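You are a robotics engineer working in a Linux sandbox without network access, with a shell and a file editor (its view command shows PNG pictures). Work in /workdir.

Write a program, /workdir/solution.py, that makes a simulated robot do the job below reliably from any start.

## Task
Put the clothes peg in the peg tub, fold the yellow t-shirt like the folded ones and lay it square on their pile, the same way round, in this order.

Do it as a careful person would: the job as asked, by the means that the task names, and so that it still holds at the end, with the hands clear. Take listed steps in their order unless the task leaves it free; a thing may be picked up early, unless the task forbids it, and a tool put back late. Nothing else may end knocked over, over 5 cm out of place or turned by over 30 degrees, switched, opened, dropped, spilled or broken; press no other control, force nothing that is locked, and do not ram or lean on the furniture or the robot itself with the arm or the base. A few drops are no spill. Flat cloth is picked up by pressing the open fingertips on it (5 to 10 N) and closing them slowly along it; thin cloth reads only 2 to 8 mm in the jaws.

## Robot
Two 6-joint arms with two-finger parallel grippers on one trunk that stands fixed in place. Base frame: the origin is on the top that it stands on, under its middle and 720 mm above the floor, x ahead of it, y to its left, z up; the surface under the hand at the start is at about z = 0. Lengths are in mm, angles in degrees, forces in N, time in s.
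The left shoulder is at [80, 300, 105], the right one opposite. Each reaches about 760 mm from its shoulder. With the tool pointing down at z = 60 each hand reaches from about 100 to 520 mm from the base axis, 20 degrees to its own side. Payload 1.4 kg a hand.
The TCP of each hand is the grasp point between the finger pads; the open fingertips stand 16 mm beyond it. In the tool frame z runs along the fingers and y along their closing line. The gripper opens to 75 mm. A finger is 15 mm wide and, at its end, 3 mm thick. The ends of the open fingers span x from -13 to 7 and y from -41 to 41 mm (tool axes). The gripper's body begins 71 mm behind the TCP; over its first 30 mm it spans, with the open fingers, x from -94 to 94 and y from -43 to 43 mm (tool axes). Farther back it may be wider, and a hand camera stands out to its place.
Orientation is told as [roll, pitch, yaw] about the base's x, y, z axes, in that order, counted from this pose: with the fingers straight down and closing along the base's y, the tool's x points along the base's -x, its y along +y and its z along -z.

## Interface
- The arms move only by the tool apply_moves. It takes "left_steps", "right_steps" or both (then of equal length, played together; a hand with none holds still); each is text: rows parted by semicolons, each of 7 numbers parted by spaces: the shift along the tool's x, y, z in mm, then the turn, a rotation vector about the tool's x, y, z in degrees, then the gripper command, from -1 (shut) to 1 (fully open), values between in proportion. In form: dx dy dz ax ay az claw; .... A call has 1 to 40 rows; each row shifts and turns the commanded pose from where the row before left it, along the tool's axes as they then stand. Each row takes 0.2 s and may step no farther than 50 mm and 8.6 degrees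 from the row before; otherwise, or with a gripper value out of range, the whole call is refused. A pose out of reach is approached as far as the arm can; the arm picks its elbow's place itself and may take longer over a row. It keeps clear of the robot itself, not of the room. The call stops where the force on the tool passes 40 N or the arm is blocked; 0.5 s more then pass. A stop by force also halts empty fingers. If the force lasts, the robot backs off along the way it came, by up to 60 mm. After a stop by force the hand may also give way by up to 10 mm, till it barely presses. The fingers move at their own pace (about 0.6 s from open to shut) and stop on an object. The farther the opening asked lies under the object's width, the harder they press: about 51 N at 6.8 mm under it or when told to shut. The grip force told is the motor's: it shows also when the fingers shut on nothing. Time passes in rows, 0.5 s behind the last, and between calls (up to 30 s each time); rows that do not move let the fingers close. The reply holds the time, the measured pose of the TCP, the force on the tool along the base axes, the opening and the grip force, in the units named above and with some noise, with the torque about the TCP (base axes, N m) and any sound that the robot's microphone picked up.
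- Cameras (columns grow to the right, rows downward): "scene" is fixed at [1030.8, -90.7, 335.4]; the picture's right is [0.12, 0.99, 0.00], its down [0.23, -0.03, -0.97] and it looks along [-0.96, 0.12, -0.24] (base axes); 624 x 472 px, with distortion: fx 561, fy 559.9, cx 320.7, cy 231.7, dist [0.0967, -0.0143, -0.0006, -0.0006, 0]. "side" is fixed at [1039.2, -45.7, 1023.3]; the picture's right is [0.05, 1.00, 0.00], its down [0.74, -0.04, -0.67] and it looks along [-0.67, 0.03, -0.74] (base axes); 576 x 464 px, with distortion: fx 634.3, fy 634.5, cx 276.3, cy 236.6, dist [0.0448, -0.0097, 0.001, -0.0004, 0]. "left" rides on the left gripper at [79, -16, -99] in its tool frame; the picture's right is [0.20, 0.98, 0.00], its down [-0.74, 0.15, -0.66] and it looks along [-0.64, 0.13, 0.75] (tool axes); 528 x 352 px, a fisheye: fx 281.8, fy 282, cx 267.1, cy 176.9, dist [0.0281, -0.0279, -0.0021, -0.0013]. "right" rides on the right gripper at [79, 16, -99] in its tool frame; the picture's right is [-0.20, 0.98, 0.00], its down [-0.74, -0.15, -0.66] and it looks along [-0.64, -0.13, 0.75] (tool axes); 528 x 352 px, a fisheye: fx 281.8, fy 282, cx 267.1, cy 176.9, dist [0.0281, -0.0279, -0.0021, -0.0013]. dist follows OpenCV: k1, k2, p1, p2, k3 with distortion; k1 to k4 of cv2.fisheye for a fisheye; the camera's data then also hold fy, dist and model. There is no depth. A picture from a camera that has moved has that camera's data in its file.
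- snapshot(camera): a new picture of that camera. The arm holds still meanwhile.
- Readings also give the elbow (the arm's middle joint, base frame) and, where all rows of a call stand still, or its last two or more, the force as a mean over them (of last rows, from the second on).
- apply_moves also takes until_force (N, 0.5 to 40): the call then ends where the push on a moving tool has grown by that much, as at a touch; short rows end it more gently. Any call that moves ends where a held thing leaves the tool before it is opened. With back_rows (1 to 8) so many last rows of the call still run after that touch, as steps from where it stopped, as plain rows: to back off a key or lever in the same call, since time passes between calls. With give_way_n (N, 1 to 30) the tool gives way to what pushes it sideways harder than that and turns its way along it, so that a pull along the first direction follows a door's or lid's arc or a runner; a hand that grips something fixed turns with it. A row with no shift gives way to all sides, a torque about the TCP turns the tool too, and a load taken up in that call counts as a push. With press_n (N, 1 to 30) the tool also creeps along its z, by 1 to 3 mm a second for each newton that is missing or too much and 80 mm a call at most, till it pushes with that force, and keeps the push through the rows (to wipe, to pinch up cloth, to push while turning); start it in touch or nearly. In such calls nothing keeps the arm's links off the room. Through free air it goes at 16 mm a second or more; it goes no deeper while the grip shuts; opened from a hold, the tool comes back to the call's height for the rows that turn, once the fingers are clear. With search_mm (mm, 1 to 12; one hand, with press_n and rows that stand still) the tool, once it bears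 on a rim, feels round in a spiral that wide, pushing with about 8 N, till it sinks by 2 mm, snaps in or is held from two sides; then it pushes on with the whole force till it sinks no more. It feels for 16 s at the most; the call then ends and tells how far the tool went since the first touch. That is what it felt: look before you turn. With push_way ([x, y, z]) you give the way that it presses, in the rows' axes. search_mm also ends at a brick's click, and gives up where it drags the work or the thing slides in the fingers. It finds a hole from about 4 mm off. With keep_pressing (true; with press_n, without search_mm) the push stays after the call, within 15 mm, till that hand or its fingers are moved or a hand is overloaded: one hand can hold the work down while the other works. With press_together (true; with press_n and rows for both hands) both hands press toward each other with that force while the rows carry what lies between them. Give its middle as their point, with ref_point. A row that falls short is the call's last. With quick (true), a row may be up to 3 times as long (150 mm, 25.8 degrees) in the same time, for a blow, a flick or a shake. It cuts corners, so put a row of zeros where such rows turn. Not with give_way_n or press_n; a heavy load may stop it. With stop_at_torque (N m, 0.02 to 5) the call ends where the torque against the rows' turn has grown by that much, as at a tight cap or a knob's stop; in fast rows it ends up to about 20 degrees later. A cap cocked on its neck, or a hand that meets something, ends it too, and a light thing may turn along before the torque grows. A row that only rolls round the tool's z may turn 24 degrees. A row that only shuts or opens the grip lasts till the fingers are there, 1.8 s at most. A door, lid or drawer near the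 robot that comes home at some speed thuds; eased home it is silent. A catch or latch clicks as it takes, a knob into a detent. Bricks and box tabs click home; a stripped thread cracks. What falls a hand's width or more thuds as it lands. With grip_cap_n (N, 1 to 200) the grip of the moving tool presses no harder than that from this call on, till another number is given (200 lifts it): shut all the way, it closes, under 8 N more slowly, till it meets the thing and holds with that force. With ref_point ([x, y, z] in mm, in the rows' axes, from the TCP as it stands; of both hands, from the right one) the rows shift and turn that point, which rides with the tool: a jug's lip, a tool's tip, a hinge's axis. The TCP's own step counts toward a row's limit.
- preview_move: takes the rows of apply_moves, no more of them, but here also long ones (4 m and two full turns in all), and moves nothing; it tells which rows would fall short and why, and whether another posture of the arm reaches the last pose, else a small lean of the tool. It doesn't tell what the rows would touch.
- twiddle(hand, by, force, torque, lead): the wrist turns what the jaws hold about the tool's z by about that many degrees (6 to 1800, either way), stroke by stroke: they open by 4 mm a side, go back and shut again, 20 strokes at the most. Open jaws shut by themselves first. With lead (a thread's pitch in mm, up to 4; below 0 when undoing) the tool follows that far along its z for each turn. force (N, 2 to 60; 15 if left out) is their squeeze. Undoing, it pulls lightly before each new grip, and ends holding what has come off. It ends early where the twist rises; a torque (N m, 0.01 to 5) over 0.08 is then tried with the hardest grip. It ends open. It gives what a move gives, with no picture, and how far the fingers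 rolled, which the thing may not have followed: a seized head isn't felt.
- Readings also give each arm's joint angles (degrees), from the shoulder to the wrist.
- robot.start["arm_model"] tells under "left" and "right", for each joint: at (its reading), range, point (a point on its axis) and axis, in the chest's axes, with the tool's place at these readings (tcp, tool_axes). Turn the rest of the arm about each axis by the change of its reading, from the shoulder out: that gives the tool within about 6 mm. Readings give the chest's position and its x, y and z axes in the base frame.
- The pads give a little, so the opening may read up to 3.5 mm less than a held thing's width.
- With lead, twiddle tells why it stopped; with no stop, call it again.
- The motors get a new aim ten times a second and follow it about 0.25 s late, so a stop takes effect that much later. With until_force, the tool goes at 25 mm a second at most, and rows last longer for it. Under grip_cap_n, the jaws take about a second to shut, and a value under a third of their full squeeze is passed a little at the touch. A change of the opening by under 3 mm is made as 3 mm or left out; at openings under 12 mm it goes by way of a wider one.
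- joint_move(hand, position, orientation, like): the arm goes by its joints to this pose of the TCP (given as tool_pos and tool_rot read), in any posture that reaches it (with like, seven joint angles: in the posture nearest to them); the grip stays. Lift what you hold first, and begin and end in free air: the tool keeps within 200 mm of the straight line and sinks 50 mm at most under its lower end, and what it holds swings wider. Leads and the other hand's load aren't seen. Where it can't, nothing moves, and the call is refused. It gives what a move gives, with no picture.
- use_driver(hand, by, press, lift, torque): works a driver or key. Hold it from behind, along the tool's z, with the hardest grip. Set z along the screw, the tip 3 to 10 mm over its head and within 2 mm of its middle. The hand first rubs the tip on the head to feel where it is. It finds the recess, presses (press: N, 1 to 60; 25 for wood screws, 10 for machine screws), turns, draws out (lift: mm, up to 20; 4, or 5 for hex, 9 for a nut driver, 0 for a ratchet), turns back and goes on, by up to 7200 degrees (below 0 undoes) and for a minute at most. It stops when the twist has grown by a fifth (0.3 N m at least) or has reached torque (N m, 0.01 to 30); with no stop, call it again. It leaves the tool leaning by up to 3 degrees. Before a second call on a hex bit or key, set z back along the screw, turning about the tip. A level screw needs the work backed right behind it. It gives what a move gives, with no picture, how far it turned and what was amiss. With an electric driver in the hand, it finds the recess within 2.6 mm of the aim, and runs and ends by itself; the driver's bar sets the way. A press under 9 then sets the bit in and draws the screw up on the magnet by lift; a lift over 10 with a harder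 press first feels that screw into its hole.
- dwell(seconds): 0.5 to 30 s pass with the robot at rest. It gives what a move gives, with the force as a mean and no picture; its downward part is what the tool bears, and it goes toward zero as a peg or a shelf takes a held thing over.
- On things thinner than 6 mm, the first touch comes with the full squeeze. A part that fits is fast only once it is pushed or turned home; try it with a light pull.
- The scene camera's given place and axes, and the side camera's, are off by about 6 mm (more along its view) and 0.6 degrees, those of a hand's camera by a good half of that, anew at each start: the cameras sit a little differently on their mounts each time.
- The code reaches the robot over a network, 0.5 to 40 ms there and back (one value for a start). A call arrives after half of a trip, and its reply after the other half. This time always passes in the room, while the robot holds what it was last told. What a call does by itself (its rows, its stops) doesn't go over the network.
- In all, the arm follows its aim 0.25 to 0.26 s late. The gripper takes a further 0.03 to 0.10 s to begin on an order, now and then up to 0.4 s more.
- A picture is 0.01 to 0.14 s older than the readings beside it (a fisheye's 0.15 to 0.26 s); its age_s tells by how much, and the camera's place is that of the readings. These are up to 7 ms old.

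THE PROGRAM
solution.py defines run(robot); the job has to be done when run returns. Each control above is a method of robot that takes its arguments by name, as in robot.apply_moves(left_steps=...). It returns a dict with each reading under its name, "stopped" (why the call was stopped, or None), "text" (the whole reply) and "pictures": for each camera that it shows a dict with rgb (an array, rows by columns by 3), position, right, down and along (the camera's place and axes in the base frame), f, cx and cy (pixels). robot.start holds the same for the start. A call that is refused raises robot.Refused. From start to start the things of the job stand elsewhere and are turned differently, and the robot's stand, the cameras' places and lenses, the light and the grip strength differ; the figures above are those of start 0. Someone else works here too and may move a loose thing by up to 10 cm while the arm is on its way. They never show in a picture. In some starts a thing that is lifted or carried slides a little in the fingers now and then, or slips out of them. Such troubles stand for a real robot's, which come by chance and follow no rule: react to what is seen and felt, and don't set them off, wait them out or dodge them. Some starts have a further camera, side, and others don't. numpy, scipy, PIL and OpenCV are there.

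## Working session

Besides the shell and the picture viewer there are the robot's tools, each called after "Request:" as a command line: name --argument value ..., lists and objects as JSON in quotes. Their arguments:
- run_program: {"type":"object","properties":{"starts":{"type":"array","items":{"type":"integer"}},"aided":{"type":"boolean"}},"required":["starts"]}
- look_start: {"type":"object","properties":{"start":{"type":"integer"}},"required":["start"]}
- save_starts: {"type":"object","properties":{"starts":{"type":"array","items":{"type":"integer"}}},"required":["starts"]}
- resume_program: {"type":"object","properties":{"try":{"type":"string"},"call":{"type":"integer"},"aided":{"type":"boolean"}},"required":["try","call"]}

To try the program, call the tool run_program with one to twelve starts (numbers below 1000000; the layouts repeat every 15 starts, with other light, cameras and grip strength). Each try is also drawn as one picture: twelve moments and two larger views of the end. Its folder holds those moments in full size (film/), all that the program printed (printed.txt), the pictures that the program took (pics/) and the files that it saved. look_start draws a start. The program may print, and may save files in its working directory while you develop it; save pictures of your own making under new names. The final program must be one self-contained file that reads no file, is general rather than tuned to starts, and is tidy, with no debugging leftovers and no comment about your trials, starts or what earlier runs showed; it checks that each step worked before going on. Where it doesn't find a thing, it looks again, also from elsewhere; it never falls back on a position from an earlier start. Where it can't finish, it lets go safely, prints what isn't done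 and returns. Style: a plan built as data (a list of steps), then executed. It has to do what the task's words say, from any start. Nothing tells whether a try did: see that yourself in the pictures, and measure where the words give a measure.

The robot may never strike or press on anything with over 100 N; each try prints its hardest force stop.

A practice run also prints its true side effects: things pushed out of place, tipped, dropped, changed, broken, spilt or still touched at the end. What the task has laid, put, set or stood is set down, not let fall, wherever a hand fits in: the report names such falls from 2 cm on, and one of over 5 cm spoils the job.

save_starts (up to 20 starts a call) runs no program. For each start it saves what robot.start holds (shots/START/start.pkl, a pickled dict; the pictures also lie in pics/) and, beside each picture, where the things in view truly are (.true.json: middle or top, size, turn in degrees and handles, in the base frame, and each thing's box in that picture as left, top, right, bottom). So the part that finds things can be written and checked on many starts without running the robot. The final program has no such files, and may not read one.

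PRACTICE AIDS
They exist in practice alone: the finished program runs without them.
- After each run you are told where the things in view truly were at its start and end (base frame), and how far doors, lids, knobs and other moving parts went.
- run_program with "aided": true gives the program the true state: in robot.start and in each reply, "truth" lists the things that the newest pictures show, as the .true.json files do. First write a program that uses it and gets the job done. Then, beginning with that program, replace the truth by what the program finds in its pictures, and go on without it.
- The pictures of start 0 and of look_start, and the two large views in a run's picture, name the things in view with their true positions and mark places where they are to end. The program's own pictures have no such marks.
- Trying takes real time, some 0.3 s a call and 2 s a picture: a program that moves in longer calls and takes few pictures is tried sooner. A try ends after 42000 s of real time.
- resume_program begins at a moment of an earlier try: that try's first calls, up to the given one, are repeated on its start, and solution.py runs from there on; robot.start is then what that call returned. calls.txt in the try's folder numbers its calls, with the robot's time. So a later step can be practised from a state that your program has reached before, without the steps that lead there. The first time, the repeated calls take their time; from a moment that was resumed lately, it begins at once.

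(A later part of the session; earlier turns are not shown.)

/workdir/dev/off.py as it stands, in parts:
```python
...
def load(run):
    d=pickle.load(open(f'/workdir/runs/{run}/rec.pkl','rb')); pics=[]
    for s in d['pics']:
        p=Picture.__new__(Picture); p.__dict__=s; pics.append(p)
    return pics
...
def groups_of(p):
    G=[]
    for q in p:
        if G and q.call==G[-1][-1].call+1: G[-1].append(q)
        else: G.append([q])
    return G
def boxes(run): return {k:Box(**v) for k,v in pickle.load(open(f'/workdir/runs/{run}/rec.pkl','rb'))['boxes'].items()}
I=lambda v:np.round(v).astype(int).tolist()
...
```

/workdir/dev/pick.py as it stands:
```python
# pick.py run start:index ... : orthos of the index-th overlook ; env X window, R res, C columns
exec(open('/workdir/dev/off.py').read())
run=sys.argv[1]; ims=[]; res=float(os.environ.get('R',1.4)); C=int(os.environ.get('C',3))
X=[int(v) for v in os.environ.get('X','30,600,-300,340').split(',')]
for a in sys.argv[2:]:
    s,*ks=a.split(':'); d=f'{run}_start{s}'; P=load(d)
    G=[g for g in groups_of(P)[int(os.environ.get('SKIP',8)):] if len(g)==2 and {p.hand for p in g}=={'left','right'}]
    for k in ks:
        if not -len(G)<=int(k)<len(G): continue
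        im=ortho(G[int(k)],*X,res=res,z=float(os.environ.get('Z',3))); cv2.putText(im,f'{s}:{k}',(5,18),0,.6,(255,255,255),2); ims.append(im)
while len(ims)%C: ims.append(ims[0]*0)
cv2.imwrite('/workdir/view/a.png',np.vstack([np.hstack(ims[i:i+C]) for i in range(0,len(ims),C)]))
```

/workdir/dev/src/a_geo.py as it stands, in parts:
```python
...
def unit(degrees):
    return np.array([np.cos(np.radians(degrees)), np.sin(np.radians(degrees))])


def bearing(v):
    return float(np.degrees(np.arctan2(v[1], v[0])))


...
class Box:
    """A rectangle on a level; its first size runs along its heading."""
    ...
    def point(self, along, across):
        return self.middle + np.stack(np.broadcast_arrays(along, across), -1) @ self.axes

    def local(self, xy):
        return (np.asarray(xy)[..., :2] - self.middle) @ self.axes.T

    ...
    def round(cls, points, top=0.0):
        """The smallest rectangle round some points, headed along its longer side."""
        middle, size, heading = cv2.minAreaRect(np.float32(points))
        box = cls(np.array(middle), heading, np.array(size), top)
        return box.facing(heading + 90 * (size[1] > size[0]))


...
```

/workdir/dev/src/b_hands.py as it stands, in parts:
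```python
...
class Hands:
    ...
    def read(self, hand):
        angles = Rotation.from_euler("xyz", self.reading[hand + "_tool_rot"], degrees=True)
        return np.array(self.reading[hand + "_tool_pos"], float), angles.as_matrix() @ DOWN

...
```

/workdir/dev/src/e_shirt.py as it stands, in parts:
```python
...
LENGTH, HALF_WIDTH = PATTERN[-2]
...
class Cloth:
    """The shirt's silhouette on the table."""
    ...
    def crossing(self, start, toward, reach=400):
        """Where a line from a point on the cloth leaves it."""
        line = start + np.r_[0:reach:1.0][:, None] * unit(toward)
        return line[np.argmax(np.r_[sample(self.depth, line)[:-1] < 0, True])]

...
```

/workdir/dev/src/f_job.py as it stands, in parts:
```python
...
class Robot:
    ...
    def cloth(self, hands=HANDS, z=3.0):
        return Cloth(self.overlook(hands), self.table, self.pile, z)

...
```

```bash
cd /workdir; cat > dev/t_neck.py <<'E'
exec(open('/workdir/dev/off.py').read())
NECK=np.array([[0,33,54,161],[12,10,0,37]])
def neck(cloth,frame):
    outs=np.r_[-170:171:2.0]
    tops=np.array([frame.local(cloth.crossing(frame.point(300,o),frame.heading))[0] for o in outs])
    res=[]
    for c in np.r_[-80:81:1.0]:
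        near=abs(outs-c)<=85; d=outs[near]-c
        rest=tops[near]+np.interp(abs(d),*NECK); p=np.polyfit(d,rest,1); slope=np.clip(p[0],-c/LENGTH-.08,-c/LENGTH+.08); r=rest-slope*d
        res.append((r.std(),c,r.mean(),slope))
    return min(res),tops,outs
for s,k in [(135,-5),(137,-5),(138,-5),(139,-5),(140,-5),(141,-5),(144,-5),(147,-5),(136,4),(142,4),(149,4)]:
    d=f'048_start{s}'; P=load(d); B=boxes(d); G=[g for g in groups_of(P)[8:] if len(g)==2 and {p.hand for p in g}=={'left','right'}]
    for kk in ([k,-3] if k<0 else [k]):
        g=G[kk]; c=Cloth(g,B['table'],B['pile']); fr=B['shirt']; t=g[-1].truth['yellow t-shirt']
        (sd,cc,last,sl),tops,outs=neck(c,fr)
        mids=[np.mean([fr.local(c.crossing(fr.point(a,0),fr.heading+sg*90))[1] for sg in(1,-1)]) for a in (40,80,120,160,200,240)]
        w=[np.ptp([fr.local(c.crossing(fr.point(a,0),fr.heading+sg*90))[1] for sg in(1,-1)]) for a in (20,60,120,180,240,300,360,420)]
        print(s,kk,'fit sd %.1f c %d last %d slope %.2f'%(sd,cc,last,sl),'true',I(fr.local(t['neck'])),'z',t['neck'][2],'mids',I(mids),'w',I(w))
E
python3 dev/t_neck.py
```

```text
135 -5 fit sd 3.8 c -4 last 462 slope -0.03 true [456, -3] z 2.0 mids [-8, -6, -5, -3, 0, -1] w [196, 226, 270, 308, 355, 402, 433, 287]
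135 -3 fit sd 3.3 c -2 last 457 slope -0.03 true [453, -2] z 2.0 mids [-4, -5, -3, -1, 1, 2] w [173, 181, 195, 201, 201, 219, 221, 221]
137 -5 fit sd 4.0 c -4 last 465 slope -0.01 true [461, 0] z 2.0 mids [0, 2, 4, 6, 8, 6] w [188, 218, 256, 290, 347, 412, 446, 300]
137 -3 fit sd 3.8 c -6 last 460 slope -0.00 true [457, -3] z 2.0 mids [-2, -3, -1, -3, -2, -2] w [176, 187, 201, 203, 201, 213, 209, 205]
138 -5 fit sd 1.4 c -16 last 469 slope 0.09 true [462, -7] z -10.0 mids [0, 2, 2, 3, -5, -3] w [182, 209, 240, 293, 333, 382, 427, 344]
138 -3 fit sd 1.7 c -16 last 463 slope 0.06 true [459, -7] z -12.0 mids [0, -4, -3, -3, -5, -1] w [175, 190, 205, 211, 229, 229, 213, 215]
139 -5 fit sd 4.4 c -22 last 465 slope -0.02 true [458, -24] z 2.0 mids [-6, -4, -3, -2, -10, -7] w [187, 220, 262, 301, 349, 417, 427, 302]
139 -3 fit sd 4.3 c -18 last 461 slope -0.04 true [455, -23] z 2.0 mids [-4, -2, -1, -3, -3, -8] w [175, 191, 205, 209, 220, 221, 229, 216]
140 -5 fit sd 3.5 c 0 last 475 slope -0.05 true [466, -3] z 2.0 mids [-10, -2, 0, 3, 6, 0] w [171, 217, 264, 303, 344, 428, 462, 337]
140 -3 fit sd 3.2 c 0 last 467 slope -0.04 true [461, -3] z 2.0 mids [-4, -2, -2, 0, 1, 1] w [168, 183, 199, 202, 201, 217, 225, 209]
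141 -5 fit sd 3.6 c 6 last 483 slope -0.03 true [472, 12] z 2.0 mids [-8, -4, -2, 0, 2, 1] w [205, 230, 259, 290, 337, 452, 513, 350]
141 -3 fit sd 3.2 c 8 last 482 slope -0.03 true [470, 11] z 2.0 mids [-6, -4, -2, -3, -3, -2] w [201, 214, 215, 217, 214, 221, 209, 205]
144 -5 fit sd 3.6 c -2 last 471 slope -0.02 true [462, 3] z 2.0 mids [-22, -18, -11, -6, -14, -1] w [169, 204, 256, 300, 351, 432, 469, 326]
144 -3 fit sd 3.6 c -2 last 468 slope -0.01 true [459, 3] z 2.0 mids [-13, -7, -2, 1, 2, -3] w [154, 179, 201, 203, 215, 221, 208, 196]
147 -5 fit sd 3.1 c -14 last 473 slope 0.01 true [466, -14] z 2.0 mids [-9, -6, -4, -2, -2, -4] w [194, 214, 254, 289, 336, 413, 466, 339]
147 -3 fit sd 2.8 c -12 last 471 slope -0.02 true [463, -14] z 2.0 mids [-2, 1, -1, 1, 2, 3] w [188, 186, 202, 205, 205, 213, 209, 221]
136 4 fit sd 4.7 c -50 last 423 slope 0.18 true [411, 66] z 2.0 mids [2, 8, 13, 20, 56, 65] w [194, 224, 266, 363, 410, 382, 338, 72]
142 4 fit sd 3.2 c 17 last 345 slope 0.00 true [340, 17] z -86.0 mids [4, 4, 0, 2, 0, 4] w [192, 229, 291, 339, 365, 405, 0, 0]
149 4 fit sd 3.6 c 35 last 323 slope -0.02 true [317, -8] z -155.0 mids [-2, 4, -3, -8, -8, -11] w [186, 205, 270, 294, 334, 379, 0, 0]
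```

```bash
cd /workdir; cat > dev/t_neck2.py <<'E'
exec(open('/workdir/dev/off.py').read())
D=[]
for s,k in [(135,-5),(137,-5),(138,-5),(139,-5),(140,-5),(141,-5),(144,-5),(147,-5),(136,4),(142,4),(149,4)]:
    d=f'048_start{s}'; P=load(d); B=boxes(d); G=[g for g in groups_of(P)[8:] if len(g)==2 and {p.hand for p in g}=={'left','right'}]
    for kk in ([k,-3] if k<0 else [k]):
        g=G[kk]; c=Cloth(g,B['table'],B['pile']); D.append((s,kk,c,B['shirt'],g[-1].truth['yellow t-shirt']['neck']))
prof=[]
for s,k,c,fr,n in D:
    if k==-5 and s!=138:
        f=Box(fr.middle,bearing(n[:2]-fr.middle),fr.size); t=np.array([f.local(c.crossing(f.point(300,o),f.heading))[0] for o in np.r_[-120:121:6.]])-f.local(n)[0]; prof.append((t+t[::-1])/2)
print(np.round(np.mean(prof,0)[20:]),np.round(np.std(prof,0)[20:]))
NECK=np.array([[0,20,36,50,58,120],[15,13,7,0,1,24]])
def neck(cloth,frame):
    outs=np.r_[-84:85:4.0]; res=[]
    for turned in np.r_[-12:12.1:.25]:
        f=replace(frame,heading=frame.heading+turned)
        tops=np.array([f.local(cloth.crossing(f.point(300,o),f.heading))[0] for o in outs])+np.interp(abs(outs),*NECK)
        slope=np.clip(np.polyfit(outs,tops,1)[0],-.08,.08); r=tops-slope*outs; res.append((r.std(),turned,r.mean()))
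    return min(res)
for s,k,c,fr,n in D:
    sd,t,last=neck(c,fr); print(s,k,'sd %.1f c %d last %d'%(sd,last*unit(t)[1],last),'true',I(fr.local(n)),n[2])
E
python3 dev/t_neck2.py
```

```text
[ -2.  -2.  -2.  -1.  -0.   1.   3.   5.   7.   8.   4.  -1.  -4.  -7.
  -9. -12. -14. -17. -19. -22. -24.] [2. 2. 2. 2. 2. 3. 2. 2. 2. 2. 3. 3. 3. 3. 2. 2. 2. 2. 2. 2. 2.]
135 -5 sd 4.1 c -4 last 462 true [456, -3] 2.0
135 -3 sd 3.6 c -1 last 457 true [453, -2] 2.0
137 -5 sd 4.3 c -2 last 465 true [461, 0] 2.0
137 -3 sd 4.3 c -4 last 461 true [457, -3] 2.0
138 -5 sd 1.9 c -14 last 469 true [462, -7] -10.0
138 -3 sd 2.1 c -16 last 463 true [459, -7] -12.0
139 -5 sd 4.8 c -22 last 465 true [458, -24] 2.0
139 -3 sd 4.6 c -20 last 462 true [455, -23] 2.0
140 -5 sd 3.8 c 0 last 475 true [466, -3] 2.0
140 -3 sd 3.6 c 0 last 467 true [461, -3] 2.0
141 -5 sd 4.0 c 4 last 484 true [472, 12] 2.0
141 -3 sd 3.6 c 8 last 482 true [470, 11] 2.0
144 -5 sd 3.9 c -2 last 471 true [462, 3] 2.0
144 -3 sd 4.0 c -2 last 469 true [459, 3] 2.0
147 -5 sd 3.5 c -12 last 473 true [466, -14] 2.0
147 -3 sd 3.4 c -12 last 471 true [463, -14] 2.0
136 4 sd 5.3 c -50 last 426 true [411, 66] 2.0
142 4 sd 4.1 c 24 last 346 true [340, 17] -86.0
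149 4 sd 4.6 c 32 last 324 true [317, -8] -155.0
```

```bash
cd /workdir; sed -i 's/^NECK=.*/NECK=np.array([[0,24,40,54,66,120],[10,8,4,0,9,32]])/' dev/t_neck2.py; python3 dev/t_neck2.py | tail -19; X=0,560,-300,360 R=1.0 C=1 python3 dev/pick.py 048 136:4;  tail -22 runs/048_start136/log.txt | cut -c1-260
```

```text
135 -5 sd 1.2 c -4 last 462 true [456, -3] 2.0
135 -3 sd 1.1 c -1 last 457 true [453, -2] 2.0
137 -5 sd 0.9 c -4 last 465 true [461, 0] 2.0
137 -3 sd 0.9 c -6 last 461 true [457, -3] 2.0
138 -5 sd 4.3 c -12 last 469 true [462, -7] -10.0
138 -3 sd 4.8 c -14 last 463 true [459, -7] -12.0
139 -5 sd 1.4 c -24 last 465 true [458, -24] 2.0
139 -3 sd 1.3 c -20 last 462 true [455, -23] 2.0
140 -5 sd 1.4 c -2 last 475 true [466, -3] 2.0
140 -3 sd 1.0 c 0 last 467 true [461, -3] 2.0
141 -5 sd 0.7 c 6 last 484 true [472, 12] 2.0
141 -3 sd 1.0 c 8 last 482 true [470, 11] 2.0
144 -5 sd 0.9 c -2 last 471 true [462, 3] 2.0
144 -3 sd 0.8 c -2 last 468 true [459, 3] 2.0
147 -5 sd 1.4 c -12 last 473 true [466, -14] 2.0
147 -3 sd 1.2 c -12 last 471 true [463, -14] 2.0
136 4 sd 2.7 c 64 last 424 true [411, 66] 2.0
142 4 sd 3.9 c 27 last 346 true [340, 17] -86.0
149 4 sd 3.9 c 33 last 324 true [317, -8] -155.0
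[136 1617s 172+0.7] stretch |l [510,157,511]e[2,-4,-7] h-45 t84 lv76 F[-1,0,-2] op1.8 |r [511,-156,510]e[3,6,-8] h46 t83 lv-76 F[-3,-2,-9] op2.5 T [[495,-160,513],[531,159,466],[528,197,200],[537,-149,137],[511,59,100]]
[137 1626s 173+0.8] stretch |l [510,163,511]e[2,-6,-7] h-46 t83 lv77 F[2,-1,3] op1.8 |r [510,-164,510]e[2,5,-8] h46 t83 lv-77 F[2,2,3] op2.5 T [[495,-167,514],[533,158,467],[560,190,205],[545,-152,139],[517,56,102]]
[138 1635s 173+0.7] stretch |l [509,169,511]e[1,-8,-7] h-48 t83 lv78 F[5,-2,8] op1.8 |r [511,-169,510]e[3,8,-8] h48 t83 lv-77 F[2,2,4] op2.5 T [[495,-171,513],[547,156,478],[548,221,204],[528,-152,138],[516,58,103]]
span 333
[139 1730s 178+4.8] draw_on |l [83,161,16]e[2,-5,2] h-150 t1 lv1 F[1,0,4] op1.3 |r [82,-159,17]e[1,7,3] h150 t2 lv-2 F[1,0,4] op2.5
[140 1782s 180+2.2] turn_in_corner |l [107,43,22]e[3,3,0] h-167 t28 lv22 F[-1,0,3] op1.3
[142 1821s 183+2.3] turn_in_corner |l [240,190,189]e[0,0,-1] h-120 t12 lv12 F[-2,2,-2] op24.4
[144 1853s 185+2.2] turn_in_corner |r [106,-41,23]e[1,-2,1] h168 t29 lv-22 F[-1,1,3] op2.5
[146 1875s 187+2.2] turn_in_corner |r [241,-189,188]e[1,1,-2] h120 t12 lv-12 F[-2,-2,-4] op23.5
[148 1878s 190+2.6] overlook |l [353,188,328] h98 t60 lv-29 F[-3,-4,-5] op75.0 |r [350,-190,332] h-96 t61 lv34 F[1,-2,0] op75.0 T [[111,-27,18],[155,80,9],[336,274,9],[441,-142,17],[478,67,2]]
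fit hem face 1 hem ('[416,152]', -148, 322)
FAILED Traceback (most recent call last):
  File "solution.py", line 1662, in play
    say('==',f.__name__); f(job); save_state(job,f.__name__)
                          ~^^^^^
  File "solution.py", line 1463, in spread_shirt
    laid = next_lay(job, cloth, laid, "left" if attempt % 3 == 0 else "right")
  File "solution.py", line 1673, in next_lay
    if NL[0]>MAXL: raise SystemError('enough')
                   ^^^^^^^^^^^^^^^^^^^^^^^^^^^
SystemError: enough
```

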